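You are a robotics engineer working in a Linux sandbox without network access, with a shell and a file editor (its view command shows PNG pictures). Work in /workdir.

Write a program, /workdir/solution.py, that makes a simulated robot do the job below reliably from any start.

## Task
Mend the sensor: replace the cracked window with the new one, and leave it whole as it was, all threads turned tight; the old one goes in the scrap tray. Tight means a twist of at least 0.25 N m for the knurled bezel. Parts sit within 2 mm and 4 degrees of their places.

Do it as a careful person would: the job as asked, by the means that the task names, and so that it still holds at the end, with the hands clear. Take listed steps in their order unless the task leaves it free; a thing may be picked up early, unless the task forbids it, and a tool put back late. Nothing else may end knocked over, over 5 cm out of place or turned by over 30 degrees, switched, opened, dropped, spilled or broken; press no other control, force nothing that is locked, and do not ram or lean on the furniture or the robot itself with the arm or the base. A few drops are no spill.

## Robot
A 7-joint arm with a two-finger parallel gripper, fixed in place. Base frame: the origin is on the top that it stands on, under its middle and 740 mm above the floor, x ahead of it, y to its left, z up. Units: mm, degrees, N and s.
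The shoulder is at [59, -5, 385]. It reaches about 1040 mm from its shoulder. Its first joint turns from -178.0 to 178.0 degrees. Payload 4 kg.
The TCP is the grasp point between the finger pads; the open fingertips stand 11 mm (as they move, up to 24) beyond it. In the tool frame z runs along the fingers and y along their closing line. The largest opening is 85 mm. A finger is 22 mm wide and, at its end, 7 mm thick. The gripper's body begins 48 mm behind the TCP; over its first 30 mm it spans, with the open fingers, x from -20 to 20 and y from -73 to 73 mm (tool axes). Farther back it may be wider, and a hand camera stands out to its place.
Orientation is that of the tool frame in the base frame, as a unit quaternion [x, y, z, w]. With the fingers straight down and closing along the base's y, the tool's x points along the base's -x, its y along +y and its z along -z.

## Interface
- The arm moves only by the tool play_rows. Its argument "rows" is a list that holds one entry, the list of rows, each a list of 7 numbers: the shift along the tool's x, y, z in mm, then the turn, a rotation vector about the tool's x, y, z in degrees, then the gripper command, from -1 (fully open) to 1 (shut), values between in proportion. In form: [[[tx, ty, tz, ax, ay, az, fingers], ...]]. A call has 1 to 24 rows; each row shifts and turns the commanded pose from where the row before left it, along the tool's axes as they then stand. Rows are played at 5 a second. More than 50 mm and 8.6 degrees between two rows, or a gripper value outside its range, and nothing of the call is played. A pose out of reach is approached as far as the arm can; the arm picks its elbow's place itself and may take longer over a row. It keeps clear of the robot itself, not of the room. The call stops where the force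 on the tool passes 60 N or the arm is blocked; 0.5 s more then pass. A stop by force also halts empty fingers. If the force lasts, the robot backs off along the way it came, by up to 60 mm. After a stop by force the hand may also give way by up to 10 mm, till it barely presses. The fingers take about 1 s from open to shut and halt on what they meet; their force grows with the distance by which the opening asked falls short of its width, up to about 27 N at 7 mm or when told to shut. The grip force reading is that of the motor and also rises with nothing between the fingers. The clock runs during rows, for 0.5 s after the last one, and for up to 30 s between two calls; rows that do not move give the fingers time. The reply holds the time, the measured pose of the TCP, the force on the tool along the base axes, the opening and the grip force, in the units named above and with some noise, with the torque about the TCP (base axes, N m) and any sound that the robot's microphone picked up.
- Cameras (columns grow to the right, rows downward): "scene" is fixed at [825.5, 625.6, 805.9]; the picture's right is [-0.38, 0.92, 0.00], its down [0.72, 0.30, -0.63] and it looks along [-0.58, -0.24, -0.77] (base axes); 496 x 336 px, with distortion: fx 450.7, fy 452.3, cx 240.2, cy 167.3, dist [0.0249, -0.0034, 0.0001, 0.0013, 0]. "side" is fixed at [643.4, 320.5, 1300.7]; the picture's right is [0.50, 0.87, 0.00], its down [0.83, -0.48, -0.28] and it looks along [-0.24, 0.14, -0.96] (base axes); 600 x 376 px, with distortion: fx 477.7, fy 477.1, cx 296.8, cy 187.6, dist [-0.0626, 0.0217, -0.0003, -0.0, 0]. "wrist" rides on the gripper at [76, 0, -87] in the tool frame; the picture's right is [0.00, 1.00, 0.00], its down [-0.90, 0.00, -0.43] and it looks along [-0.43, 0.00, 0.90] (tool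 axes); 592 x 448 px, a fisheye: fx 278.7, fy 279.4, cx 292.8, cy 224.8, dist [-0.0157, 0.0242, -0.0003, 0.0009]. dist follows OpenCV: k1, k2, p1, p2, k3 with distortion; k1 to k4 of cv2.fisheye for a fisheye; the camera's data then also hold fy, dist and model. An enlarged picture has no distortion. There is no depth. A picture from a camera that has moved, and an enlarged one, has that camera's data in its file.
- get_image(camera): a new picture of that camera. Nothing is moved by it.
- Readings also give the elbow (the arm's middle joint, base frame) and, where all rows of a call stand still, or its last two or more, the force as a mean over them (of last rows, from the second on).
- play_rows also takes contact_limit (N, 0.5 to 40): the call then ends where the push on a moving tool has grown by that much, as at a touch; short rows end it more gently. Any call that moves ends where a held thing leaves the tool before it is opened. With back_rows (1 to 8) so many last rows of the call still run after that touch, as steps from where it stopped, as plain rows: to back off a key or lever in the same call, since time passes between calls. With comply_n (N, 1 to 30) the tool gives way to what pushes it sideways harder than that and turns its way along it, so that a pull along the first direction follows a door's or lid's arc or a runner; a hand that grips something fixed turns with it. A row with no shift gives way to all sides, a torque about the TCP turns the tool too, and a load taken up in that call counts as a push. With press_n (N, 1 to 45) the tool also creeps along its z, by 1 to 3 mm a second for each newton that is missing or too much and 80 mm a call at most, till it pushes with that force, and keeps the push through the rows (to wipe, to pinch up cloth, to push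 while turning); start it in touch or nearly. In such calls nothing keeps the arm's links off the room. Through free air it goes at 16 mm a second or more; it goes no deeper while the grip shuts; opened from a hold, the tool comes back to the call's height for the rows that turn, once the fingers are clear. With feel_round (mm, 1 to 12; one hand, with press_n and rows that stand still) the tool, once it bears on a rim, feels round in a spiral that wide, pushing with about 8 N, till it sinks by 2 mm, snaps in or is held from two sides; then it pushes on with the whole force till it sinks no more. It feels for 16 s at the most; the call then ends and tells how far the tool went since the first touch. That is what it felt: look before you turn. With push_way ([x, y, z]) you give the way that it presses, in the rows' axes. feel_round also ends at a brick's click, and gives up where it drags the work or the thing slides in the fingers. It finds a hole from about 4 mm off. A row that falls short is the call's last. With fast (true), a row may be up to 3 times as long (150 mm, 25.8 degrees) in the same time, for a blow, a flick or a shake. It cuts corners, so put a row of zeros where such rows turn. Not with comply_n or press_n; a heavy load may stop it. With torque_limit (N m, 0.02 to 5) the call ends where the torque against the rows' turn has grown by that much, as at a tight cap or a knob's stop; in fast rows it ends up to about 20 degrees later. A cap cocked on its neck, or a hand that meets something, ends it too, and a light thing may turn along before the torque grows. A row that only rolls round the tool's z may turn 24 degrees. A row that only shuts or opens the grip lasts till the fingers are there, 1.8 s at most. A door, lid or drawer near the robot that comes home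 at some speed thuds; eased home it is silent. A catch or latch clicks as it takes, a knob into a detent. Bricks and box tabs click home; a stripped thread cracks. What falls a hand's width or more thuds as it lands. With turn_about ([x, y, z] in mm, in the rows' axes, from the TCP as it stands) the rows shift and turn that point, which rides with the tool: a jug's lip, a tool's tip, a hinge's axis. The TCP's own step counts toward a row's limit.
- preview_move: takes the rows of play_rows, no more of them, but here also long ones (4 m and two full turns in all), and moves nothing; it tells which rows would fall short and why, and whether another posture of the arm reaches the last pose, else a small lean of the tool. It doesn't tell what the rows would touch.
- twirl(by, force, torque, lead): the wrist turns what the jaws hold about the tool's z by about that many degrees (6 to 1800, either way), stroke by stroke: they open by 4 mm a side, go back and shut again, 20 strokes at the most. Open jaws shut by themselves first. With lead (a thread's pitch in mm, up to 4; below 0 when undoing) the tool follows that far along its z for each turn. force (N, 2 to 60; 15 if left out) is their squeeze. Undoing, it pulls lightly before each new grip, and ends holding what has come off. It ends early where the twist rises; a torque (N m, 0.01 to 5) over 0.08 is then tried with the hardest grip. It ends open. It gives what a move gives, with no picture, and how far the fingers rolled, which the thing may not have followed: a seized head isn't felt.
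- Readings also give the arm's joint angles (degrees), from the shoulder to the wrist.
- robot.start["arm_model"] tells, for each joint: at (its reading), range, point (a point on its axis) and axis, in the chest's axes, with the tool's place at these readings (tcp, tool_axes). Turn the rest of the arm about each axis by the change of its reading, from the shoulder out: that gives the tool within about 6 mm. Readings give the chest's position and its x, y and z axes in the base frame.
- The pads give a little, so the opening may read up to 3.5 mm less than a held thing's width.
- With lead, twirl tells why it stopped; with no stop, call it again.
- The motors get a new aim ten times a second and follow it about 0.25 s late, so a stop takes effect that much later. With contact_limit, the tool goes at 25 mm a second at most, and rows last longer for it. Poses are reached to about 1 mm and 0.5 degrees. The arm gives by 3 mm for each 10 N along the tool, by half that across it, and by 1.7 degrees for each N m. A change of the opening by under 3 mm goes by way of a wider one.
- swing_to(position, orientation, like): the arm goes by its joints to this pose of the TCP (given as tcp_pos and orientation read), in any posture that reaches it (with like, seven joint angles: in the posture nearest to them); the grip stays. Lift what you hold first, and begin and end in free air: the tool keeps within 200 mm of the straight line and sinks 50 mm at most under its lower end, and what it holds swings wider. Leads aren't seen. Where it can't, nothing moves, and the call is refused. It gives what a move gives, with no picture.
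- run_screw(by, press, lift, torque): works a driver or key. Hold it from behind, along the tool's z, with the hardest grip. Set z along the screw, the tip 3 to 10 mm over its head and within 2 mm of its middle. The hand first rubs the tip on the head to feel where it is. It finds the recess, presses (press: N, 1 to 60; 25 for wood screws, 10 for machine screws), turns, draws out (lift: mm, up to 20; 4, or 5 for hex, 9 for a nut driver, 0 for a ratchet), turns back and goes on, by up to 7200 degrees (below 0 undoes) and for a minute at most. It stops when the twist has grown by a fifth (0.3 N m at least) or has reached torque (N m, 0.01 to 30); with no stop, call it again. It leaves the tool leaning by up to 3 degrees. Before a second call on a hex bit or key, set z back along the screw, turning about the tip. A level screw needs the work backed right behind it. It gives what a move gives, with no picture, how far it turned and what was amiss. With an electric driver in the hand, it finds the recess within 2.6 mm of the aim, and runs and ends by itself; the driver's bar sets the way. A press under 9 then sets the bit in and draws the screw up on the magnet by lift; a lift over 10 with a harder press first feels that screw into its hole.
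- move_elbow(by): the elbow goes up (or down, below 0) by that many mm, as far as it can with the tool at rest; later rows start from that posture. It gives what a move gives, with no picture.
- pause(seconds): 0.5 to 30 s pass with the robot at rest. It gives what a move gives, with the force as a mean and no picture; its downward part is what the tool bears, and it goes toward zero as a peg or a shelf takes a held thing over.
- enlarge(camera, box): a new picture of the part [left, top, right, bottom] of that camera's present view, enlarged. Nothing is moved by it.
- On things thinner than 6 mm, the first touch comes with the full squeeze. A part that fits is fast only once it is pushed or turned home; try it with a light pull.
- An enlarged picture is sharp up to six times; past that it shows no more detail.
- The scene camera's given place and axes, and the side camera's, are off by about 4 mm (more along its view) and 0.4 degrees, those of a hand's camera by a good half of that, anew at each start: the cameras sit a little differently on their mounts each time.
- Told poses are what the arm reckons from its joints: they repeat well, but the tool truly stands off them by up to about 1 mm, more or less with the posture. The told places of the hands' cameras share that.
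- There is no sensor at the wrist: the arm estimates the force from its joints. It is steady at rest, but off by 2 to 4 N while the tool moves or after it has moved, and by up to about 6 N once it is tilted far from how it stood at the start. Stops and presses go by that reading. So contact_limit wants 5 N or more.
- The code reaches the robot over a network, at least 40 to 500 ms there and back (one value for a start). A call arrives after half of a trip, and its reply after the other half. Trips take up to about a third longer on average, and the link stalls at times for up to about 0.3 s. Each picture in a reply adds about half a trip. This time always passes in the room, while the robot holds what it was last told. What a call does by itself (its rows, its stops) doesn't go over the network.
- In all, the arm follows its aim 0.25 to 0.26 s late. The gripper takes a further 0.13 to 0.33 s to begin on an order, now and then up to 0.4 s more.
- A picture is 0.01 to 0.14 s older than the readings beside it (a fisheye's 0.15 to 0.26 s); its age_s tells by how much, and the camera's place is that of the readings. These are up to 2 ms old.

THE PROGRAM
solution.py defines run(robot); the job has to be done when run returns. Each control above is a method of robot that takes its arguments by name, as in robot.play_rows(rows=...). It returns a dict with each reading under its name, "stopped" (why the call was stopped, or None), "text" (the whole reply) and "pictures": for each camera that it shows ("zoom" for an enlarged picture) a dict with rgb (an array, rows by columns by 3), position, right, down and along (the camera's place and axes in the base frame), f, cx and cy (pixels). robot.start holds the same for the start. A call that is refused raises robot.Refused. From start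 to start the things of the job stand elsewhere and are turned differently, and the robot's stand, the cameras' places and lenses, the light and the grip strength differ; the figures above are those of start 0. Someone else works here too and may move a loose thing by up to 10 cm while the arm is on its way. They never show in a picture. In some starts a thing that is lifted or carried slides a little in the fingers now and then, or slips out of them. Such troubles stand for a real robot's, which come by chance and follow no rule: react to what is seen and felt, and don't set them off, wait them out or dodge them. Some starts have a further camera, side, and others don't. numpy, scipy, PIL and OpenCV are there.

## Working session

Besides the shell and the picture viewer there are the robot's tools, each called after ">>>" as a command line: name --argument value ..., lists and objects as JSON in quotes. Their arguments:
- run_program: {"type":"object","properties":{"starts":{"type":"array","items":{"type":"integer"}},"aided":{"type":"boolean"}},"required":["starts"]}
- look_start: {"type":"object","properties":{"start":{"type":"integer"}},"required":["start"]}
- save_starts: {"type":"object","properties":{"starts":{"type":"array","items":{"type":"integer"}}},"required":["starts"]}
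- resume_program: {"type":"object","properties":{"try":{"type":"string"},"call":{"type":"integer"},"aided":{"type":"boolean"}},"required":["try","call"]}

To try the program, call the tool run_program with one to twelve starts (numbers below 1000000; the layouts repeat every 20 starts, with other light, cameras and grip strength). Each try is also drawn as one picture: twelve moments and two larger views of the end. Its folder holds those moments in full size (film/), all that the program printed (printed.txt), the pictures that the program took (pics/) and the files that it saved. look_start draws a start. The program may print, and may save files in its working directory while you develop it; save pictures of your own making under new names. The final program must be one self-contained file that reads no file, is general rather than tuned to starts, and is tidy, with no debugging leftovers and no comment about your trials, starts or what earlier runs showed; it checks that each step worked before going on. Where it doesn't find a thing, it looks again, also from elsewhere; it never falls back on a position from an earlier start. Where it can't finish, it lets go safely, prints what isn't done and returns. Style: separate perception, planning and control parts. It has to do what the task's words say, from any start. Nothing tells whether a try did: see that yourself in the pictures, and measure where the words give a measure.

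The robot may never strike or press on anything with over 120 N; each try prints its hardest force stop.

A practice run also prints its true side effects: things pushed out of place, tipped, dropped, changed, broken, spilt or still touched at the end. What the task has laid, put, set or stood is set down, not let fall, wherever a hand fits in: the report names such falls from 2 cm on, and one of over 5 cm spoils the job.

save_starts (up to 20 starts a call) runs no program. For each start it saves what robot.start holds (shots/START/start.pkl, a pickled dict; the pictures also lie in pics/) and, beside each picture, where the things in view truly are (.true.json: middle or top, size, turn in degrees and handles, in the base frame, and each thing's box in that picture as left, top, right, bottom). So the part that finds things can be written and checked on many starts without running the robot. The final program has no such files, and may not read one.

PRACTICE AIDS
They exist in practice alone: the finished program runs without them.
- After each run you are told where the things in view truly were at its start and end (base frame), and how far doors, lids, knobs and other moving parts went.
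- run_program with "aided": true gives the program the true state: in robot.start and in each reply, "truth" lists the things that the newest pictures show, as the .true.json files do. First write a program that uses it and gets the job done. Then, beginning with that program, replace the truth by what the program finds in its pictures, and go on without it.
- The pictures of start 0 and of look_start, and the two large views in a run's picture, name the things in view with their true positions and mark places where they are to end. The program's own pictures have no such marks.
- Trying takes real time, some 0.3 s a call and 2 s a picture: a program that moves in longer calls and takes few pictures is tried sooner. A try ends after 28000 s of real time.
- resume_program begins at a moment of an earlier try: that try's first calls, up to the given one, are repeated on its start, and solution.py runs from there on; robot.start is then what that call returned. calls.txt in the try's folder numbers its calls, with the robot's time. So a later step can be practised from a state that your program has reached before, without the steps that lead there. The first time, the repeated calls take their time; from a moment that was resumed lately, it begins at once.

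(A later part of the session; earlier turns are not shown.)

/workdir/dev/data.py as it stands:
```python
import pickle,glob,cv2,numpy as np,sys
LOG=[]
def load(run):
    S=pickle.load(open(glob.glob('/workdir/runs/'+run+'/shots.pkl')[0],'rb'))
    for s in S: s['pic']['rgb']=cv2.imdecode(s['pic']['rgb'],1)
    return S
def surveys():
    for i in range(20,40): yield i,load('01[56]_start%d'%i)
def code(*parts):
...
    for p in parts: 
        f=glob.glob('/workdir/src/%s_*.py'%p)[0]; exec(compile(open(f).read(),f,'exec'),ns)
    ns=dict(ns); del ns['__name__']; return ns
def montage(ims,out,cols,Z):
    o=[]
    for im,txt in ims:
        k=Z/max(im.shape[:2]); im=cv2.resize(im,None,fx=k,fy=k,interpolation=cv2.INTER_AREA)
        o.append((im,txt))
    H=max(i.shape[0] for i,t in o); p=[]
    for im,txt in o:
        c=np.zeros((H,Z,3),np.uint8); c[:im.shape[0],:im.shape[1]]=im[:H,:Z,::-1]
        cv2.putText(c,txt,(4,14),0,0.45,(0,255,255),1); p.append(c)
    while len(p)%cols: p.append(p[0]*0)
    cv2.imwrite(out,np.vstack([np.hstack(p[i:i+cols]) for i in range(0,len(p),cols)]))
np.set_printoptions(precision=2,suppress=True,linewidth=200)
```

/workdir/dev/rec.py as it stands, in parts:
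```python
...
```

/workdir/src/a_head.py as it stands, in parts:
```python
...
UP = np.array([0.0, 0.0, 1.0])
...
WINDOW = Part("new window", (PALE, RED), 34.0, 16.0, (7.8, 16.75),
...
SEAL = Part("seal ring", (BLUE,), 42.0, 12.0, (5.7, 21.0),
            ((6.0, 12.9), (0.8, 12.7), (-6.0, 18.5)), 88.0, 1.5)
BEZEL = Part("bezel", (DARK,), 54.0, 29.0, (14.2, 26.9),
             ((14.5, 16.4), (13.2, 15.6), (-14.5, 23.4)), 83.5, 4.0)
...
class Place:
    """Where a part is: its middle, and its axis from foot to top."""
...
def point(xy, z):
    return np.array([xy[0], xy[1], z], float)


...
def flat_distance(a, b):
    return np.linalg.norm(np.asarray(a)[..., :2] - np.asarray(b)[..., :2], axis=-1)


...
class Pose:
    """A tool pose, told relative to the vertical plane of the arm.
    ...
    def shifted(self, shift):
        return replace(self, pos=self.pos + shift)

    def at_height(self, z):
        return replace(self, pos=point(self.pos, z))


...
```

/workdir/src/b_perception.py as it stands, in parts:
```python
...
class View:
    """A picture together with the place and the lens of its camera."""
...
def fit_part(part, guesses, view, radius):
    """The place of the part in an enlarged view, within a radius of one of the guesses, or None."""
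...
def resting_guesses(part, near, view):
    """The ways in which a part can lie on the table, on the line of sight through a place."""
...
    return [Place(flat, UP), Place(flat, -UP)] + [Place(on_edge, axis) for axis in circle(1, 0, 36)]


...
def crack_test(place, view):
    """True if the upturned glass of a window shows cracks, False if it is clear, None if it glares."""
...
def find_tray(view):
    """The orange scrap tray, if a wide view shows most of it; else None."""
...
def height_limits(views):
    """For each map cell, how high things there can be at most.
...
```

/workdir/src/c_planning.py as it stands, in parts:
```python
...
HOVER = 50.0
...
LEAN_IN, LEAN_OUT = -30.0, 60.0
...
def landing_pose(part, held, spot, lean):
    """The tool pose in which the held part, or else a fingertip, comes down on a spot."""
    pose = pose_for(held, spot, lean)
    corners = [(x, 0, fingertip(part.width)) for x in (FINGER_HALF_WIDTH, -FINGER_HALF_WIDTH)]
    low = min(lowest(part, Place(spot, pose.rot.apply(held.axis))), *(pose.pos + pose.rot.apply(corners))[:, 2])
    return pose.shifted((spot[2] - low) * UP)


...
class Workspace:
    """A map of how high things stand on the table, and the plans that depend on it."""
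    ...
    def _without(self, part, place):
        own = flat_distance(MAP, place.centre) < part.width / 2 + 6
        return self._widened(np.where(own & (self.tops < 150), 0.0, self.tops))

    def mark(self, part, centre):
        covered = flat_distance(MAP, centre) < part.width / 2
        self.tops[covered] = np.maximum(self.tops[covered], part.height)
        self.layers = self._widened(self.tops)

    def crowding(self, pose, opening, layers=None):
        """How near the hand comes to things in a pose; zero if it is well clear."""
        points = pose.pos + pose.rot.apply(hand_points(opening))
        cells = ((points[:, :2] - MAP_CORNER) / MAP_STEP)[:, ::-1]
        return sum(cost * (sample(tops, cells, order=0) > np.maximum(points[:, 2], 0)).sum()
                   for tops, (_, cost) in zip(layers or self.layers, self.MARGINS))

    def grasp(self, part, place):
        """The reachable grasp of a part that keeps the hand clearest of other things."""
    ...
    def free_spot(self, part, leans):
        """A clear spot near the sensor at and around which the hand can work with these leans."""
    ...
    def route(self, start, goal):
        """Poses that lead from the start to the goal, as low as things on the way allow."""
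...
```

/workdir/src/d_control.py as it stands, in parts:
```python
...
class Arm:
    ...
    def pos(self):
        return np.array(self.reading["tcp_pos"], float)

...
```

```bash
                spot = point(place.centre, 0.0)
                self.arm.move(landing_pose(part, self.held, spot, turn[1]).shifted(40 * UP))
                self.set_down(spot, turn[1])
                continue
            if part is BEZEL and place.tilt < 8 and flat_distance(place.centre, self.scout.sensor) < 3:
                self.unscrew(place.centre[2] - part.seat)
            else:
                self.grip(part, place, grasp)
            self.park()
        raise Mishap(f"the {part.name} would not stand upright")

    def regrip_bezel(self, rise, roll):
        """Take a fresh hold of the bezel, which stands so high on its thread."""
        self.arm.open(BEZEL.width + FINGER_ROOM)
        grasp = grasp_pose(BEZEL, self.scout.seat_of(BEZEL), self.arm.aim.roll).shifted(rise * UP)
        self.arm.move(grasp.at_height(self.arm.aim.pos[2]))
        self.arm.roll_to(roll)
        if self.arm.feel(grasp.pos[2], step=5.0):
            raise Mishap("the fingers met something beside the bezel")
        self.arm.settle(0.6)
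        self.arm.shut_on(BEZEL.width)

    def unscrew(self, rise):
        """Undo the bezel stroke by stroke until a light pull lifts it off."""
        held = Place((fingertip(BEZEL.width) + BEZEL.grip - BEZEL.height / 2) * UP, -UP)
        rise = 0.0 if rise < 1.0 else min(rise, THREAD_LENGTH)
        for _ in range(8):
            self.regrip_bezel(rise, -self.STROKE)
            if self.arm.roll_to(self.STROKE, THREAD_PITCH, turn=14.0):
                raise Mishap("the bezel would not turn")
            rise = min(rise + 2 * self.STROKE / 360 * THREAD_PITCH, THREAD_LENGTH)
            if rise == THREAD_LENGTH and self.lift_off(BEZEL, held):
                return
        raise GiveUp("the bezel does not come off")

    def scrap(self):
        """See to it that the cracked window lies in the tray."""
        for _ in range(3):
            place = self.scout.inspect(OLD_WINDOW)
            if lowest(OLD_WINDOW, place) < TRAY_FLOOR + 4 and self.scout.see_tray().margin(place.centre) > 10:
                return
            tray = self.scout.tray or self.scout.see_tray()
            self.grip(OLD_WINDOW, place, self.scout.space.grasp(OLD_WINDOW, place))
            for _ in range(4):
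                spot = point(tray.centre, TRAY_FLOOR)
                lean = least_lean(OLD_WINDOW, self.held, spot)
                self.scout.travel(landing_pose(OLD_WINDOW, self.held, spot, lean).at_height(TRAVEL_HEIGHTS[0]))
                tray = self.scout.see_tray()
                if flat_distance(tray.centre, spot) < 6:
                    break
            self.set_down(spot, lean)
        raise Mishap("the cracked window did not stay in the tray")

    def insert(self, part, rise):
        """Bring a part over the sensor and ease it down until it is so much above its final place."""
        self.grip(part, *self.stand_up(part))
        seat = point(self.scout.sensor, part.seat + rise)
        above = seat + (24.0 if part is BEZEL else 12.0) * UP
        self.scout.travel(pose_for(self.held, above + 12 * UP, 0.0))
        for nudge in [np.zeros(3), *circle(1.0, 0.0, 4)]:
            self.held, lean = self.check_hold()
            self.arm.move(pose_for(self.held, above + nudge, lean))
            self.arm.settle()
            home = pose_for(self.held, seat, lean).pos[2]
            touched = self.arm.feel(home - 4, step=1.5)
            DEBUG("INSERT", part.name, self.held.centre, self.held.axis, touched, self.arm.pos[2] - home)
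            if touched and self.arm.pos[2] < home + 1.5:
                self.release()
                return
            self.arm.move(pose_for(self.held, above + nudge, lean))
        raise Mishap(f"the {part.name} did not go into its place")

    def check_hold(self):
        """Look how the part sits in the fingers; give that and the lean that sets it square."""
        held = self.eyes.in_hand(self.part, self.held)
        if held is None:
            raise Mishap(f"the {self.part.name} was not recognised in the fingers")
        self.held, lean = held, upright_lean(held)
        grip = held.centre[2] + self.part.height / 2 - fingertip(self.part.width)
        if abs(lean) > 12 or abs(held.axis[1]) > 0.07 or abs(held.centre[0]) > 8 or grip < self.part.grip - 2:
            raise Mishap(f"the {self.part.name} has shifted in the fingers")
        return held, lean if abs(lean) > 2.5 else 0.0

    def assemble(self):
        """Stack the new window, the seal ring and the bezel, going back where a lower one is upset."""
        stack = ((WINDOW, 0.0), (SEAL, 0.0), (BEZEL, THREAD_LENGTH))
        done = 0
        while done < len(stack):
            try:
                self.insert(*stack[done])
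                if not self.scout.is_seated(*stack[done]):
                    raise Mishap(f"the {stack[done][0].name} does not sit square")
                done += 1
            except Mishap as mishap:
                self.recover(mishap)
                self.persist(self.stand_up, stack[done][0])
                while done and not self.persist(self.scout.is_seated, *stack[done - 1]):
                    done -= 1
                    self.persist(self.stand_up, stack[done][0])

    def tighten(self):
        """Run the bezel down its thread and turn it until the twist shows that it is tight."""
        self.scout.travel(grasp_pose(BEZEL, self.scout.seat_of(BEZEL)).shifted(40 * UP))
        place = self.eyes.measure(BEZEL, Place(point(self.scout.sensor, BEZEL.seat + THREAD_LENGTH / 2), UP))
        if place is None:
            raise Mishap("the bezel was not recognised on its thread")
        rise = float(np.clip(place.centre[2] - BEZEL.seat, 0, THREAD_LENGTH))
        for _ in range(8):
            self.regrip_bezel(rise, self.STROKE)
            self.arm.move(self.arm.aim.shifted(-0.5 * UP))
            near_seat = rise < 1.3 * THREAD_PITCH
            met = self.arm.roll_to(-self.STROKE, THREAD_PITCH, 5.0 if near_seat else 14.0, torque_limit=0.3)
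            rise = max(rise - (self.STROKE - self.arm.aim.roll) / 360 * THREAD_PITCH, 0.0)
            DEBUG("RUN", met, self.arm.aim.roll, rise)
            if met and self.bears_twist(rise):
                self.arm.open()
                self.arm.move(self.arm.aim.shifted(35 * UP))
                if self.scout.is_seated(HEAD, slack=1.2):
                    return
                raise Mishap("the bezel binds above its seat")
        raise Mishap("the bezel does not get tight")

    def bears_twist(self, rise):
        """Turn on slowly; tell whether the bezel stands up to well over the twist that counts as tight."""
        for twist in (1.8 * TIGHT, 1.3 * TIGHT):
            self.regrip_bezel(rise, 25.0)
            met = self.arm.roll_to(-19.0, turn=2.0, torque_limit=twist)
            DEBUG("TWIST", twist, met, self.arm.aim.roll, self.arm.reading["torque"])
            if met:
                return True
        return False

    def stand_clear(self):
        self.arm.open()
        self.scout.travel(within_reach(self.arm.aim.at_height(max(TRAVEL_HEIGHTS[1], self.arm.aim.pos[2]))))

    def steps(self):
        return [("find the sensor", self.scout.find_sensor),
                ("find the new window", self.scout.search, WINDOW),
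                ("measure the sensor", self.scout.measure_sensor),
                ("take off the bezel", self.stand_up, BEZEL),
                ("take off the seal ring", self.stand_up, SEAL),
                ("put the cracked window in the tray", self.scrap),
                ("put on the new window, the seal ring and the bezel", self.assemble),
                ("turn the bezel tight", self.tighten),
                ("check that the cracked window is still in the tray", self.scrap),
                ("lift the hand clear", self.stand_clear)]


def run(robot):
    fitter = Fitter(robot)
    steps = fitter.steps()
    try:
        while steps:
            fitter.persist(*steps[0][1:])
            DEBUG("DONE", steps[0][0])
            steps.pop(0)
        print("The window is replaced, the bezel is tight and the old window lies in the tray.")
    except (GiveUp, robot.Refused) as reason:
        print(f"Stopped, as {reason}. Not done: {'; '.join(step[0] for step in steps)}.")
        try:
            fitter.let_go()
        except (Mishap, robot.Refused) as trouble:
            print(f"The hand could not be cleared, as {trouble}.")
EOF
python3 - <<'EOF'
f='/workdir/src/c_planning.py'; s=open(f).read()
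s=s.replace('''def upright_lean(held):''','''def least_lean(part, held, spot):
    """The least lean with which the held part can be carried over a spot and set down on it."""
    for lean in sorted(range(-30, 49, 3), key=abs):
        pose = landing_pose(part, held, spot, lean)
        if posture(pose.shifted(-12 * UP)) and posture(pose.at_height(TRAVEL_HEIGHTS[0])):
            return lean
    raise GiveUp(f"the place for the {part.name} is out of reach")


def upright_lean(held):''')
open(f,'w').write(s)
EOF
cat > dev/rec.py <<'EOF'

import pickle as _pickle, traceback as _tb, builtins as _bi
_R=None
def DEBUG(*a):
    t=' '.join(str(np.round(x,2)) if isinstance(x,(np.ndarray,float)) else str(x) for x in a)
    if _R: _R.trace.append('   # '+t+(' | '+_R.true() if a[0] in ('DONE','SEATED') else ''))
def print(*a):
    _bi.print('[%d]'%_R.n,*a); _R.trace.append('   # PRINT '+' '.join(map(str,a)))
class Rec:
    """Development wrapper: records pictures, calls and (if aided) the truth; the program never sees the truth."""
    def __init__(s,robot):
        s._r=robot; s.start=robot.start; s.Refused=robot.Refused; s.shots=[]; s.truth={}; s.last=robot.start; s.n=0; s.trace=[]; s._note(robot.start,'start',{})
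    def true(s): return ' '.join('%s%s/%d/%d'%(n[:4],[int(v) for v in t['centre']],t['yaw'],t['tilt']) for n,t in s.truth.items() if n in ('new window','seal ring','knurled bezel','cracked window','scrap tray'))
    def _note(s,r,name,kw):
        for t in r.pop('truth',[]): s.truth[t['name']]=t
        tag='>'.join(f.name for f in _tb.extract_stack()[:-2] if f.name not in ('<module>','run','persist','_play','call'))
        if 'tcp_pos' in r and name not in ('get_image','enlarge'):
            s.last=r
            ex=[l[:130] for l in r['text'].split('\n') if not any(l.startswith(k) for k in ('t:','tcp_pos','orient','ft_f','mean f','torque','grip','joint','elbow','chest'))]
            s.trace.append('%d %s t%s %s F%s T%s w%s/%s j%s %s %s'%(s.n,tag,r['t'],r['tcp_pos'],r['ft_force'],r['torque'][2],r['grip_width'],r['gripper_force'],[int(j) for j in r['joint angles']],ex or '',s.true()))
            ex=[e for e in ex if 'as much as was asked' not in e and 'torque grew' not in e]
            if ex: _bi.print('[%d] !!'%s.n,tag,ex)
        for cam,p in r.get('pictures',{}).items():
            q=dict(p); q['rgb']=cv2.imencode('.png',np.asarray(p['rgb']))[1]
            s.trace.append('%d %s PIC %d %s'%(s.n,tag,len(s.shots),kw.get('camera','')))
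            s.shots.append(dict(n=s.n,tag='>'.join(tag.split('>')[-3:-1]),cam=cam,src=kw.get('camera',cam),pic=q,tcp=s.last['tcp_pos'],quat=s.last['orientation'],w=s.last['grip_width'],truth=dict(s.truth)))
    def __getattr__(s,name):
        def call(**kw):
            r=getattr(s._r,name)(**kw); s.n+=1; s._note(r,name,kw); return r
        return call
    def save(s):
        _pickle.dump(s.shots,open('shots.pkl','wb')); open('trace.txt','w').write('\n'.join(s.trace)+'\n')
_run=run
def run(robot):
    global _R
    _R=Rec(robot)
    try: _run(_R)
    finally: _R.save()
EOF
cat > build.sh <<'EOF'
#!/bin/bash
# build.sh dev|final
cd /workdir
if [ "$1" = final ]; then cat src/[a-e]_*.py | grep -v '^ *DEBUG(' > solution.py; else cat src/[a-e]_*.py dev/rec.py > solution.py; fi
python3 -c "import runpy; runpy.run_path('solution.py')" && wc -l solution.py
EOF
chmod +x build.sh; ./build.sh dev; sed -i "s/ns={'__name__':'data'}/ns={'__name__':'data','DEBUG':lambda *a:LOG.append(a)}/; s/^def load/LOG=[]\ndef load/" dev/data.py; python3 -m pyflakes solution.py 2>&1 | head
```

```text
1378 solution.py
python3.13: No module named pyflakes
```

```bash
cd /workdir/dev && cat > t4.py <<'EOF'
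from data import *
import time
globals().update(code('a','b','c'))
for i,SS in surveys():
    T=SS[-1]['truth']; t0=time.time()
    views=[View(s['pic']) for s in SS if s['tag']=='survey' and s['cam']!='side']
    S=point(T['seal ring']['centre'],83.5); trays=[find_tray(v) for v in views]; tray=next(filter(None,trays[::-1]))
    sp=Workspace(height_limits(views),S,tray)
    N=Place(np.array(T['new window']['centre']),UP); g=sp.grasp(WINDOW,N)
    out=[i,'trayerr',[int(flat_distance(t.centre,T['scrap tray']['centre'])) if t else -1 for t in trays],'grasp',g.roll,g.lean,sp.crowding(g,52,sp._without(WINDOW,N))]
    home=Pose(point(S,140))
    out+=['route',sp.route(home,g.shifted(HOVER*UP))[0].pos[2]]
    held=Place(23*UP,-UP); spot=point(tray.centre,4); L=least_lean(WINDOW,held,spot); out+=[sp.route(home,landing_pose(WINDOW,held,spot,L).at_height(140))[0].pos[2],'lean',L,'spots']
    for part,leans in ((BEZEL,{0.}),(SEAL,{0.}),(WINDOW,{0.,25}),(BEZEL,{0.,LEAN_IN,LEAN_OUT})):
        try: p=sp.free_spot(part,leans); sp.mark(part,p); out+=[(p-S)[:2].astype(int)]
        except Mishap as e: out+=['none']
    z=[s for s in SS if s['tag']=='window wrist'][0]; v=View(z['pic'],table_tint=views[-1].table_tint); pl=fit_part(WINDOW,resting_guesses(WINDOW,N.centre,v),v,30)
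    print(*out,'crack',crack_test(pl,v),'%.1fs'%(time.time()-t0))
EOF
python3 t4.py
```

```text
20 trayerr [1, 3, 3, 5] grasp -75 0 0.0 route 140.0 140.0 lean 0 spots [  74 -137] [ -70 -173] [-166  -53] none crack False 2.6s
21 trayerr [7, 3, 4, 7] grasp -45 0 0.0 route 140.0 140.0 lean 0 spots [  -6 -150] [-126 -126] [ 102 -210] none crack False 2.5s
22 trayerr [9, -1, 1, 3] grasp -105 0 3.0 route 140.0 140.0 lean 0 spots [  -4 -148] [-160  -88] [ 116 -136] none crack False 2.2s
23 trayerr [9, 6, 5, 1] grasp 0 15 0.0 route 140.0 140.0 lean 0 spots [-150   -6] [-138  114] [-210 -102] none crack False 2.2s
24 trayerr [7, -1, 2, 2] grasp -30 0 0.0 route 140.0 140.0 lean 9 spots [  -6 -150] [ 126 -126] [ -90 -126] none crack False 2.4s
25 trayerr [7, 3, 4, 5] grasp 0 25 0.0 route 140.0 140.0 lean 0 spots [-150    6] [-114  138] [  90 -162] none crack False 2.3s
26 trayerr [8, 5, 4, 12] grasp 0 0 0.0 route 140.0 140.0 lean 0 spots [  20 -138] [-100 -138] [ 80 126] none crack False 2.5s
27 trayerr [5, 8, 6, 5] grasp -15 0 0.0 route 140.0 140.0 lean 0 spots [  -2 -150] [-122 -126] [ 118 -138] none crack False 2.2s
28 trayerr [1, 6, 1, 9] grasp 0 0 0.0 route 140.0 140.0 lean 0 spots [  -2 -150] [ 46 138] [154  90] [ 106 -186] crack False 2.1s
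29 trayerr [17, 3, 5, 1] grasp -105 0 3.0 route 140.0 140.0 lean 0 spots [  -6 -146] [-138 -110] [ 114 -134] none crack False 2.3s
30 trayerr [5, -1, 4, 1] grasp 60 0 4.0 route 140.0 140.0 lean 12 spots [  -6 -146] [ 114 -122] [138  94] none crack False 2.4s
31 trayerr [8, 8, 1, 1] grasp -105 0 0.0 route 140.0 140.0 lean 6 spots [  -6 -148] [-174  -76] [  90 -160] none crack False 2.2s
32 trayerr [9, 3, 4, 4] grasp -120 0 6.0 route 140.0 140.0 lean 0 spots [   6 -150] [-126 -126] [ 126 -174] none crack False 2.3s
33 trayerr [8, -1, 1, 5] grasp 0 0 0.0 route 140.0 140.0 lean 6 spots [ -76 -146] [-160   82] [116 118] none crack False 2.2s
34 trayerr [6, 2, 6, 10] grasp 0 0 0.0 route 140.0 140.0 lean 0 spots [  22 -138] [ -98 -138] [ 130 -198] none crack False 2.1s
35 trayerr [14, 4, 1, 1] grasp -60 0 3.0 route 140.0 140.0 lean 3 spots [   6 -138] [-114 -126] [ 126 -138] none crack False 2.2s
36 trayerr [8, 4, 4, 5] grasp -15 0 0.0 route 140.0 140.0 lean 9 spots [   6 -150] [  6 126] [126 114] none crack False 2.3s
37 trayerr [3, 10, 6, 3] grasp 0 20 0.0 route 140.0 140.0 lean 0 spots [-150    6] [126 -78] [-138 -114] none crack False 2.2s
38 trayerr [4, -1, 4, 7] grasp 0 0 0.0 route 140.0 140.0 lean 6 spots [ -16 -146] [ 68 130] [ 104 -134] none crack None 2.2s
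39 trayerr [8, 4, 4, 4] grasp -75 0 0.0 route 140.0 140.0 lean 0 spots [  -4 -146] [-136 -122] [128 130] none crack False 2.1s
```

```bash
cd /workdir && ls && cat build.sh && cat src/a_head.py && cat src/b_perception.py
```

```text
build.sh
dev
pics
runs
shots
solution.py
src
start0
#!/bin/bash
# build.sh dev|final
cd /workdir
if [ "$1" = final ]; then cat src/[a-e]_*.py | grep -v '^ *DEBUG(' > solution.py; else cat src/[a-e]_*.py dev/rec.py > solution.py; fi
python3 -c "import runpy; runpy.run_path('solution.py')" && wc -l solution.py
"""Replace the cracked window of a laser sensor.

The bezel is unscrewed and parked, the seal ring is parked, the cracked window
goes into the scrap tray, and then the new window, the seal ring and the bezel
go back on and the bezel is turned tight. Units: mm, degrees, N, N m.
"""
from dataclasses import dataclass, replace
from functools import cached_property

import cv2
import numpy as np
from scipy import ndimage
from scipy.optimize import least_squares
from scipy.spatial.transform import Rotation

# ---------------------------------------------------------------------------
# Dimensions and shared types
# ---------------------------------------------------------------------------

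UP = np.array([0.0, 0.0, 1.0])

SHOULDER = np.array([60.0, 0.0, 385.0])
UPPER_ARM, FOREARM, HAND_LENGTH = 420.8, 314.4, 309.5
FULL_OPENING = 85.3
FINGER_HALF_WIDTH = 11.0

UNSEEN, TABLE, PALE, DARK, BLUE, RED, ORANGE = range(7)

THREAD_PITCH, THREAD_TURNS = 1.5, 3.0
THREAD_LENGTH = THREAD_PITCH * THREAD_TURNS
SENSOR_TIERS = ((32.0, 98.0), (64.0, 68.0), (110.0, 36.0))  # radius and greatest height within it
TRAY_LENGTH, TRAY_WIDTH, TRAY_HEIGHT, TRAY_FLOOR = 140.0, 110.0, 28.0, 4.0


@dataclass(frozen=True)
class Part:
    """A round part. Its edges are circles, each a height over its middle and a radius."""
    name: str
    colours: tuple
    width: float
    height: float
    rim: tuple      # the upper outer edge; the lower one mirrors it
    bores: tuple    # the inner edges
    seat: float     # height of its middle when it is in place on the sensor
    grip: float     # how far over its foot the fingertips take it
    reversible: bool = False


WINDOW = Part("new window", (PALE, RED), 34.0, 16.0, (7.8, 16.75),
              ((8.0, 13.45), (0.0, 0.0), (-8.0, 13.45)), 80.0, 7.5, reversible=True)
OLD_WINDOW = replace(WINDOW, name="cracked window")
SEAL = Part("seal ring", (BLUE,), 42.0, 12.0, (5.7, 21.0),
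            ((6.0, 12.9), (0.8, 12.7), (-6.0, 18.5)), 88.0, 1.5)
BEZEL = Part("bezel", (DARK,), 54.0, 29.0, (14.2, 26.9),
             ((14.5, 16.4), (13.2, 15.6), (-14.5, 23.4)), 83.5, 4.0)
HEAD = replace(BEZEL, name="sensor", bores=((14.5, 16.4), (11.4, 15.2), (10.5, 12.9), (5.3, 12.7)))


@dataclass(frozen=True, eq=False)
class Place:
    """Where a part is: its middle, and its axis from foot to top."""
    centre: np.ndarray
    axis: np.ndarray

    @property
    def tilt(self):
        return np.degrees(np.arccos(np.clip(self.axis[2], -1, 1)))


def lowest(part, place):
    """Height of the lowest point of a part."""
    tilt = np.radians(place.tilt)
    return place.centre[2] - (part.height * abs(np.cos(tilt)) + part.width * np.sin(tilt)) / 2


class Mishap(Exception):
    """A step went wrong in a way that looking and trying again may cure."""


class GiveUp(Exception):
    """The job cannot be finished."""


def point(xy, z):
    return np.array([xy[0], xy[1], z], float)


def unit(vector):
    return vector / np.maximum(np.linalg.norm(vector, axis=-1, keepdims=True), 1e-9)


def wrap(angle):
    return (angle + 180.0) % 360.0 - 180.0


def bearing(vector):
    return np.degrees(np.arctan2(vector[1], vector[0]))


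def heading(angle):
    return np.array([np.cos(np.radians(angle)), np.sin(np.radians(angle)), 0.0])


def circle(radius, height, count):
    angles = np.linspace(0, 2 * np.pi, count, endpoint=False)
    return np.column_stack([radius * np.cos(angles), radius * np.sin(angles), np.full(count, height)])


def flat_distance(a, b):
    return np.linalg.norm(np.asarray(a)[..., :2] - np.asarray(b)[..., :2], axis=-1)


def azimuth(xy):
    """Direction in which the arm reaches out to a place."""
    return bearing(np.asarray(xy[:2]) - SHOULDER[:2])


def fingertip(opening):
    """How far the fingertips stand beyond the TCP at this opening."""
    return 0.935 * np.sqrt(57.15 ** 2 - (opening / 2 - 4.9) ** 2) - 29.2


@dataclass(frozen=True, eq=False)
class Pose:
    """A tool pose, told relative to the vertical plane of the arm.

    With roll and lean at zero the fingers point down and the hand camera is
    on the side away from the base. Roll is counter-clockwise seen from above;
    lean points the fingers away from the base.
    """
    pos: np.ndarray
    roll: float = 0.0
    lean: float = 0.0

    @property
    def rot(self):
        turn = Rotation.from_euler("ZYZ", [azimuth(self.pos), -self.lean, self.roll], degrees=True)
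        return turn * Rotation.from_euler("x", 180, degrees=True)

    def shifted(self, shift):
        return replace(self, pos=self.pos + shift)

    def at_height(self, z):
        return replace(self, pos=point(self.pos, z))


def blend(a, b, share):
    """The pose that lies this share of the way from a to b."""
    return Pose(a.pos + share * (b.pos - a.pos), a.roll + share * (b.roll - a.roll),
                a.lean + share * (b.lean - a.lean))


# ---------------------------------------------------------------------------
# Perception: what one picture shows
# ---------------------------------------------------------------------------

EDGE_DIRECTIONS = 12
EDGE_CONTRAST = 0.008
CELL_PIXELS = 5


class View:
    """A picture together with the place and the lens of its camera."""

    def __init__(self, picture, shift=0.0, table_tint=None):
        self.picture = picture
        self.position = np.array(picture["position"], float) + shift
        self.axes = np.array([picture[key] for key in ("right", "down", "along")], float)
        self.rgb = np.asarray(picture["rgb"], np.float32)
        self.table_tint = self._commonest_green() if table_tint is None else table_tint

    def pixels(self, local):
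        """Pixels of points that are given in the camera's own axes."""
        lens = self.picture
        across = np.maximum(np.linalg.norm(local[..., :2], axis=-1, keepdims=True), 1e-9)
        angle = np.arctan2(across, local[..., 2:])
        if lens.get("model") == "fisheye":
            spread, terms = angle, lens["dist"]
        else:
            spread, terms = np.tan(np.minimum(angle, 1.0)), lens.get("dist", ())[:2]
        spread = spread * (1 + sum(k * spread ** (2 * n + 2) for n, k in enumerate(terms)))
        focal = [lens["f"], lens.get("fy", lens["f"])]
        return local[..., :2] * spread / across * focal + [lens["cx"], lens["cy"]]

    def project(self, points):
        return self.pixels((points - self.position) @ self.axes.T)

    def shift_by_pixels(self, place, shift):
        """The point, as high as the place, that shows so many pixels from it."""
        ray = place - self.position
        ray = ray / (ray @ self.axes[2]) + shift @ self.axes[:2] / self.picture["f"]
        return self.at_height(self.position + ray, place[2])

    def at_height(self, place, z):
        """The point at this height on the line of sight through a place."""
        ray = place - self.position
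        return self.position + ray * (z - self.position[2]) / ray[2]

    def scale(self, place):
        """Pixels for each mm at a place."""
        return self.picture["f"] / np.linalg.norm(place - self.position)

    @cached_property
    def tint(self):
        """Green over red, green over blue and brightness, all as logarithms."""
        light = np.log(cv2.GaussianBlur(self.rgb, (0, 0), 0.7) + 8)
        red, green, blue = np.moveaxis(light, -1, 0)
        return np.stack([green - red, green - blue, green], axis=-1)

    def _commonest_green(self):
        tints = self.tint.reshape(-1, 3)
        tints = tints[(tints[:, 0] + tints[:, 1] > 0.16) & (tints[:, 2] > 4.2)]
        counts, steps, _ = np.histogram2d(tints[:, 0], tints[:, 1], 32, [[0, 0.32], [0, 0.32]])
        peak = np.unravel_index(ndimage.gaussian_filter(counts, 1).argmax(), counts.shape)
        near = flat_distance(tints, steps[list(peak)] + 0.005) < 0.04
        return np.median(tints[near], axis=0) if near.sum() > 2000 else np.array([0.15, 0.11, 5.0])

    @cached_property
    def colours(self):
        """The colour class of each pixel, judged against the table top."""
        unred, unblue, bright = np.moveaxis(self.tint - self.table_tint, -1, 0)
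        tests = {UNSEEN: self.rgb.max(axis=-1) < 4,
                 TABLE: (np.hypot(unred, unblue) < 0.07) & (bright > -0.75),
                 ORANGE: (unred < -0.5) & (unblue > 0.2) & (bright > -1.4),
                 RED: (unred < -0.5) & (unblue < 0.05),
                 BLUE: (unred > 0.05) & (unblue < -0.35),
                 DARK: bright < -0.5}
        return np.select(list(tests.values()), list(tests), PALE).astype(np.uint8)

    def colours_at(self, points):
        return sample(self.colours, self.project(points), order=0)

    @cached_property
    def slopes(self):
        """Relative change of light for each pixel to the right and down, in its strongest colour."""
        light = np.log(cv2.GaussianBlur(self.rgb, (0, 0), 1.3) + 40)
        right, down = (cv2.Sobel(light, -1, *way, scale=1 / 8) for way in ((1, 0), (0, 1)))
        strongest = np.hypot(right, down).argmax(axis=-1)[..., None]
        return [np.take_along_axis(slope, strongest, -1)[..., 0] for slope in (right, down)]

    @cached_property
    def edge_cells(self):
        """For each direction, a coarse map of how plainly an edge runs across it."""
        normals = circle(1, 0, 2 * EDGE_DIRECTIONS)[:EDGE_DIRECTIONS, :2]
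        reach = np.ones((2 * CELL_PIXELS - 1,) * 2, np.uint8)
        maps = [cv2.blur(plainness(*self.slopes, normal).astype(np.float32), (3, 3)) for normal in normals]
        return np.array([cv2.dilate(each, reach)[::CELL_PIXELS, ::CELL_PIXELS] for each in maps])


def sample(image, pixels, order=1):
    return ndimage.map_coordinates(image, [pixels[..., 1], pixels[..., 0]], order=order)


def plainness(right, down, normal):
    """From 0 to 1: how plainly these slopes show an edge with this normal."""
    across = right * normal[..., 0] + down * normal[..., 1]
    along = down * normal[..., 0] - right * normal[..., 1]
    return across ** 2 / (across ** 2 + 6 * along ** 2 + EDGE_CONTRAST ** 2)


def frame_of(place, eye):
    """Axes of a part, with the first one toward the eye."""
    side = unit(np.cross(place.axis, eye - place.centre) + 1e-6)
    return np.array([np.cross(side, place.axis), side, place.axis])


def outline(part, place, view, spacing):
    """The edges of a part that a view can see.

    Gives points on them, told from the part's middle, the normals there in
    the picture, and the share of the part's girth that each point stands for.
    """
    frame = frame_of(place, view.position)
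    eye = frame @ (view.position - place.centre)
    top, radius = part.rim
    rings = []
    for height in (top, -top):
        ring = circle(radius, height, int(2 * np.pi * radius / spacing))
        rings.append(ring[((eye[2] - height) * height > 0) | (ring[:, 0] * eye[0] > radius ** 2)])
    for height, bore in part.bores if abs(eye[2]) > part.height else ():
        ring = circle(bore, height, int(2 * np.pi * bore / spacing))
        for other_height, other_bore in part.bores:
            share = (other_height - height) / (eye[2] - height)
            if share > 0:
                ring = ring[flat_distance(ring + share * (eye - ring), (0, 0)) < other_bore]
        rings.append(ring)
    points = np.vstack(rings)
    ways = unit(np.cross(UP, points))
    if eye[0] > radius:
        angle = np.degrees(np.arccos(radius / eye[0]))
        flanks = [radius * heading(side * angle) + height * UP
                  for side in (1, -1) for height in np.arange(-top, top, spacing)]
        points, ways = np.vstack([points, flanks]), np.vstack([ways, [UP] * len(flanks)])
    points, ways = points @ frame, ways @ frame
    steps = view.project(place.centre + points + ways) - view.project(place.centre + points)
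    shares = np.linalg.norm(steps, axis=1) / view.scale(place.centre) * spacing / (np.pi * part.width)
    return points, unit(steps[:, ::-1] * [1, -1]), shares


def wall_points(part, place, view):
    """Points in the wall of a part, which show its colour from any side."""
    top, radius = part.rim
    wall = np.vstack([circle(radius - 2, height, 12) for height in (1 - top, 0, top - 1)])
    return place.centre + wall @ frame_of(place, view.position)


def slide_over(part, guesses, view, radius):
    """Slide each guess over the picture to where it matches best; give the best ones first."""
    reach = int(radius * view.scale(guesses[0].centre) / CELL_PIXELS) + 1
    coloured = np.isin(view.colours, part.colours)[None, ::CELL_PIXELS, ::CELL_PIXELS]
    layers = np.concatenate([view.edge_cells, coloured])
    last = np.array(layers.shape[:0:-1]) - 1
    windows = np.lib.stride_tricks.sliding_window_view(
        np.pad(layers, [(0, 0), (reach, reach), (reach, reach)]), (2 * reach + 1,) * 2, (1, 2))
    found = []
    for guess in guesses:
        points, normals, shares = outline(part, guess, view, 3.0)
        wall = wall_points(part, guess, view)
        layer = np.rint(np.arctan2(normals[:, 1], normals[:, 0]) / np.pi * EDGE_DIRECTIONS)
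        layer = np.append(layer.astype(int) % EDGE_DIRECTIONS, [EDGE_DIRECTIONS] * len(wall))
        cells = np.rint(view.project(np.vstack([guess.centre + points, wall])) / CELL_PIXELS)
        columns, rows = np.clip(cells, 0, last).astype(int).T
        weights = np.append(2.5 * shares / shares.sum(), [1 / len(wall)] * len(wall)).astype(np.float32)
        _, merit, _, best = cv2.minMaxLoc(np.tensordot(weights, windows[layer, rows, columns], 1))
        centre = view.shift_by_pixels(guess.centre, CELL_PIXELS * (np.array(best) - reach))
        found.append((merit, Place(centre, guess.axis)))
    return [place for _, place in sorted(found, key=lambda entry: -entry[0])]


def nearest_edges(view, pixels, normals, reach, favour=0.3):
    """Where the best edge lies along each normal, in pixels, and how plain it is."""
    offsets = np.arange(-reach, reach, 0.25)
    lines = pixels[:, None] + offsets[:, None] * normals[:, None]
    aside = 3 * normals[:, None, ::-1] * [1, -1]
    right, down = (sample(slope, np.array([lines - aside, lines, lines + aside])).mean(axis=0)
                   for slope in view.slopes)
    plain = plainness(right, down, normals[:, None])
    strength = ndimage.gaussian_filter1d(np.hypot(right, down), 3, axis=1)
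    crest = strength >= ndimage.maximum_filter1d(strength, 3, axis=1, mode="constant", cval=np.inf)
    best = (crest * plain * strength ** favour * (1 - 0.6 * (offsets / reach) ** 2)).argmax(axis=1)
    return offsets[best], (crest * plain)[np.arange(len(pixels)), best]


def snap_to_edges(part, place, view):
    """Draw a rough place onto the edges in the picture; give it with its merit and support."""
    scale = view.scale(place.centre)
    for reach in (3.0, 2.5, 2.0, 1.4, 1.0, 0.7):
        points, normals, shares = outline(part, place, view, 1.5)
        pixels = view.project(place.centre + points)
        offsets, plain = nearest_edges(view, pixels, normals, max(reach * scale, 2.5), reach / 4)
        tilt_axes = frame_of(place, view.position)[:2] / part.rim[1]

        def misses(step):
            moved = place.centre + step[:3] + points + np.cross(step[3:] @ tilt_axes, points)
            miss = (((view.project(moved) - pixels) * normals).sum(axis=1) - offsets) / scale
            return np.append(miss * plain, 0.05 * step)

        step = least_squares(misses, np.zeros(5), loss="cauchy", f_scale=0.25 * reach, max_nfev=12).x
        place = Place(place.centre + step[:3], Rotation.from_rotvec(step[3:] @ tilt_axes).apply(place.axis))
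    points, normals, shares = outline(part, place, view, 1.5)
    _, plain = nearest_edges(view, view.project(place.centre + points), normals, max(0.5 * scale, 2.0))
    return place, shares @ (plain - 0.3), shares @ plain / shares.sum()


def fit_part(part, guesses, view, radius):
    """The place of the part in an enlarged view, within a radius of one of the guesses, or None."""
    rough = slide_over(part, guesses, view, radius)
    centred = [Place(view.at_height(rough[0].centre, guess.centre[2]), guess.axis) for guess in rough[30:]]
    likely = slide_over(part, rough[:30] + centred, view, 9.0)[:6 + len(guesses) // 100]
    fits = [snap_to_edges(part, place, view) for place in likely]
    place = max(fits, key=lambda fit: fit[1])[0]
    fits.append(snap_to_edges(part, Place(place.centre, -place.axis), view))
    place, _, support = max(fits, key=lambda fit: fit[1])
    coloured = np.isin(view.colours_at(wall_points(part, place, view)), part.colours).mean()
    DEBUG("fit", part.name, place.centre, place.axis, support, coloured)
    if support < 0.52 or coloured < 0.55:
        return None
    return Place(place.centre, -place.axis) if part.reversible and place.axis[2] < 0 else place


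def resting_guesses(part, near, view):
    """The ways in which a part can lie on the table, on the line of sight through a place."""
    flat, on_edge = (view.at_height(near, size / 2) for size in (part.height, part.width))
    return [Place(flat, UP), Place(flat, -UP)] + [Place(on_edge, axis) for axis in circle(1, 0, 36)]


def tumbled_guesses(near, view):
    """Any attitude at any height up to the top of the sensor, on the line of sight through a place."""
    axes = np.vstack([circle(np.sin(tilt), np.cos(tilt), 1 + int(24 * np.sin(tilt)))
                      for tilt in np.linspace(0, np.pi, 13)])
    return [Place(view.at_height(near, z), axis) for z in range(8, 130, 10) for axis in axes]


def crack_test(place, view):
    """True if the upturned glass of a window shows cracks, False if it is clear, None if it glares."""
    step = 0.15
    across = np.mgrid[-11.5:11.5:step, -11.5:11.5:step].T
    glass = view.project(place.centre + WINDOW.height / 2 * UP + across @ np.eye(2, 3))
    within = np.linalg.norm(across, axis=-1) < 11.5
    green = sample(view.tint[..., 2], glass)
    lines = ndimage.white_tophat(green, size=int(1.8 / step)) > 0.25
    if lines[within].sum() * step ** 2 > 5.0:
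        return True
    return False if (sample(view.colours, glass, order=0)[within] == RED).mean() > 0.4 else None


# ---------------------------------------------------------------------------
# Perception: the table top as wide pictures show it
# ---------------------------------------------------------------------------

MAP_STEP = 4.0
MAP_CORNER = np.array([-500.0, -1100.0])
MAP = np.moveaxis(np.mgrid[0:400, 0:550], 0, -1) * MAP_STEP @ np.eye(2, 3) + point(MAP_CORNER, 0)


def ring_share(mask, inner, outer):
    """For each map cell, the share of a ring round it that the mask covers."""
    reach = int(outer / MAP_STEP)
    distance = np.hypot(*np.mgrid[-reach:reach + 1, -reach:reach + 1]) * MAP_STEP
    ring = (distance >= inner) & (distance <= outer)
    return cv2.filter2D(mask.astype(np.float32), -1, ring / ring.sum())


def likely_places(part, view):
    """Places at which the colours of a wide view suggest the part, each with a score."""
    radius = part.width / 2
    if part is HEAD:
        height = part.seat + part.height / 2
        marks = [((DARK,), 19, 28, 0.7), ((RED, PALE), 0, 13, 0.7), ((BLUE,), 10, 16, 0.3),
                 ((BLUE,), 35, 110, 2.0), ((TABLE,), 90, 130, 0.5), ((TABLE,), 0, 26, -1.0)]
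    else:
        height = part.height
        marks = [(part.colours, 0.5 * radius, radius, 1.0), ((TABLE,), radius + 14, radius + 30, 0.5),
                 (part.colours, radius + 14, radius + 30, -1.0)]
        if RED in part.colours:
            marks += [((RED,), 0, 10, 0.4), ((RED,), 20, 40, -1.0)]
    colours = view.colours_at(MAP + height * UP)
    score = sum(weight * ring_share(np.isin(colours, kinds), inner, outer)
                for kinds, inner, outer, weight in marks)
    peaks = (score == ndimage.maximum_filter(score, 15)) & (score > 0.45)
    return list(zip(score[peaks], MAP[peaks] + height * UP))


@dataclass(frozen=True, eq=False)
class Tray:
    centre: np.ndarray
    yaw: float

    def margin(self, points):
        """How far these points lie inside its outline."""
        offsets = points - self.centre
        return np.minimum(TRAY_LENGTH / 2 - np.abs(offsets @ heading(self.yaw)),
                          TRAY_WIDTH / 2 - np.abs(offsets @ heading(self.yaw + 90)))


def find_tray(view):
    """The orange scrap tray, if a wide view shows most of it; else None."""
    share = ring_share(view.colours_at(MAP) == ORANGE, 0, TRAY_WIDTH / 2)
    nearby = np.moveaxis(np.mgrid[-45:46, -45:46], 0, -1) * MAP_STEP @ np.eye(2, 3)
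    cells = nearby + MAP.reshape(-1, 3)[share.argmax()]
    colours = view.colours_at(cells + 0.75 * TRAY_HEIGHT * UP)
    orange, table = 1.0 * (colours == ORANGE), 1.0 * (colours == TABLE)
    fits = []
    for yaw in range(0, 180, 5):
        margin = Tray(np.zeros(3), yaw).margin(nearby)
        inside, around = 1.0 * (margin > 0), 0.5 * ((margin <= 0) & (margin > -16))
        score = cv2.filter2D(orange, -1, inside - around) - cv2.filter2D(table, -1, 2 * inside - around)
        fits.append((score.max(), Tray(cells.reshape(-1, 3)[score.argmax()], yaw)))
    tray = max(fits, key=lambda fit: fit[0])[1]
    inside = tray.margin(cells) > 0
    return tray if orange[inside].mean() > 0.6 and table[inside].mean() < 0.08 else None


def height_limits(views):
    """For each map cell, how high things there can be at most.

    A point behind which a camera sees the table top is free, and so is all
    that lies over it.
    """
    tops = np.full(MAP.shape[:2], 280.0)
    unknown = np.ones(tops.shape, bool)
    for z in (0, 10, 20, 30, 45, 60, 80, 100, 125, 150, 180, 210, 240):
        free = np.zeros_like(unknown)
        free[unknown] = np.any([view.colours_at(MAP[unknown] + z * UP) == TABLE for view in views], axis=0)
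        free = ndimage.binary_opening(free | ~unknown, np.ones((3, 3))) & unknown
        tops[free] = z
        unknown &= ~free
    return tops


# ---------------------------------------------------------------------------
# Perception: taking pictures
# ---------------------------------------------------------------------------

class Eyes:
    """Takes pictures and finds parts in them; moves nothing."""

    def __init__(self, robot, arm):
        self.robot, self.arm = robot, arm
        self.latest = {name: View(picture) for name, picture in robot.start["pictures"].items()}
        self.fixed_cameras = [name for name in self.latest if name != "wrist"]
        wrist, back = self.latest["wrist"], arm.rot.inv()
        self.mount, self.mount_axes = back.apply(wrist.position - arm.pos), back.apply(wrist.axes)
        self.mount_error = np.zeros(3)

    def _shift(self, camera):
        return self.arm.rot.apply(self.mount_error) if camera == "wrist" else 0.0

    def wide(self, camera="wrist"):
        picture = self.robot.get_image(camera=camera)["pictures"][camera]
        self.latest[camera] = View(picture, self._shift(camera))
        return self.latest[camera]

    def close(self, centre, radius, camera="wrist"):
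        """An enlarged view of all within a radius of a point, or None if that is out of sight."""
        wide = self.latest[camera]
        if camera == "wrist":
            local = self.mount_axes @ (self.arm.rot.inv().apply(centre - self.arm.pos) - self.mount)
        else:
            local = wide.axes @ (centre - wide.position)
        size, middle = np.array(wide.rgb.shape[1::-1]), wide.pixels(local)
        if (middle < 0).any() or (middle > size).any():
            return None
        half = min(round(wide.picture["f"] * radius / np.linalg.norm(local)), size.min() // 2)
        middle = np.clip(np.rint(middle), half, size - half)
        box = [int(edge) for edge in (*(middle - half), *(middle + half))]
        picture = self.robot.enlarge(camera=camera, box=box)["pictures"]["zoom"]
        return View(picture, self._shift(camera), wide.table_tint)

    def measure(self, part, expected):
        """The place of a part that lies within a few mm of the expected one, or None."""
        view = self.close(expected.centre, 45.0)
        return view and fit_part(part, [expected], view, 10.0)

    def sight(self, part, near, camera="wrist"):
        """The place of a part that lies near a point in any attitude, or None; and the view."""
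        view = self.close(near.centre, 65.0, camera)
        if view is None:
            return None, None
        if part is HEAD:
            return fit_part(part, [near], view, 40.0), view
        place = fit_part(part, [near] + resting_guesses(part, near.centre, view), view, 40.0)
        if place is None or not lies_square(part, place, view):
            place = fit_part(part, tumbled_guesses(near.centre, view), view, 40.0) or place
        return place, view

    def in_hand(self, part, expected):
        """The place of the held part in the tool's axes, given the expected one, or None."""
        pos, rot = self.arm.pos, self.arm.rot
        centre = pos + rot.apply(expected.centre)
        view = self.close(centre, 50.0)
        guesses = [Place(view.at_height(centre, centre[2] + sag),
                         (rot * Rotation.from_euler("y", swivel, degrees=True)).apply(expected.axis))
                   for sag in (0, -5, -10, 5) for swivel in range(-50, 51, 10)]
        place = fit_part(part, guesses, view, 20.0)
        return place and Place(rot.inv().apply(place.centre - pos), rot.inv().apply(place.axis))

    def calibrate(self, sightings):
        """Learn how the hand camera sits from sightings of the closed sensor, each a tool turn and a
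        point; give the middle of the bezel and the worst disagreement."""
        terms = np.vstack([np.hstack([np.eye(3, 2), -rot.as_matrix()]) for rot, _ in sightings])
        seen = np.concatenate([centre - HEAD.seat * UP for _, centre in sightings])
        answer = np.linalg.lstsq(terms, seen, rcond=None)[0]
        self.mount_error = self.mount_error + answer[2:]
        return point(answer, HEAD.seat), np.abs(terms @ answer - seen).max()


def lies_square(part, place, view):
    """Whether a part lies flat or on edge on the table, or flat at the height of its seat."""
    slack = 0.025 * np.linalg.norm(place.centre - view.position)
    if place.tilt < 5 and abs(place.centre[2] - part.seat) < slack:
        return True
    return abs((place.tilt + 45) % 90 - 45) < 5 and abs(lowest(part, place)) < slack
```

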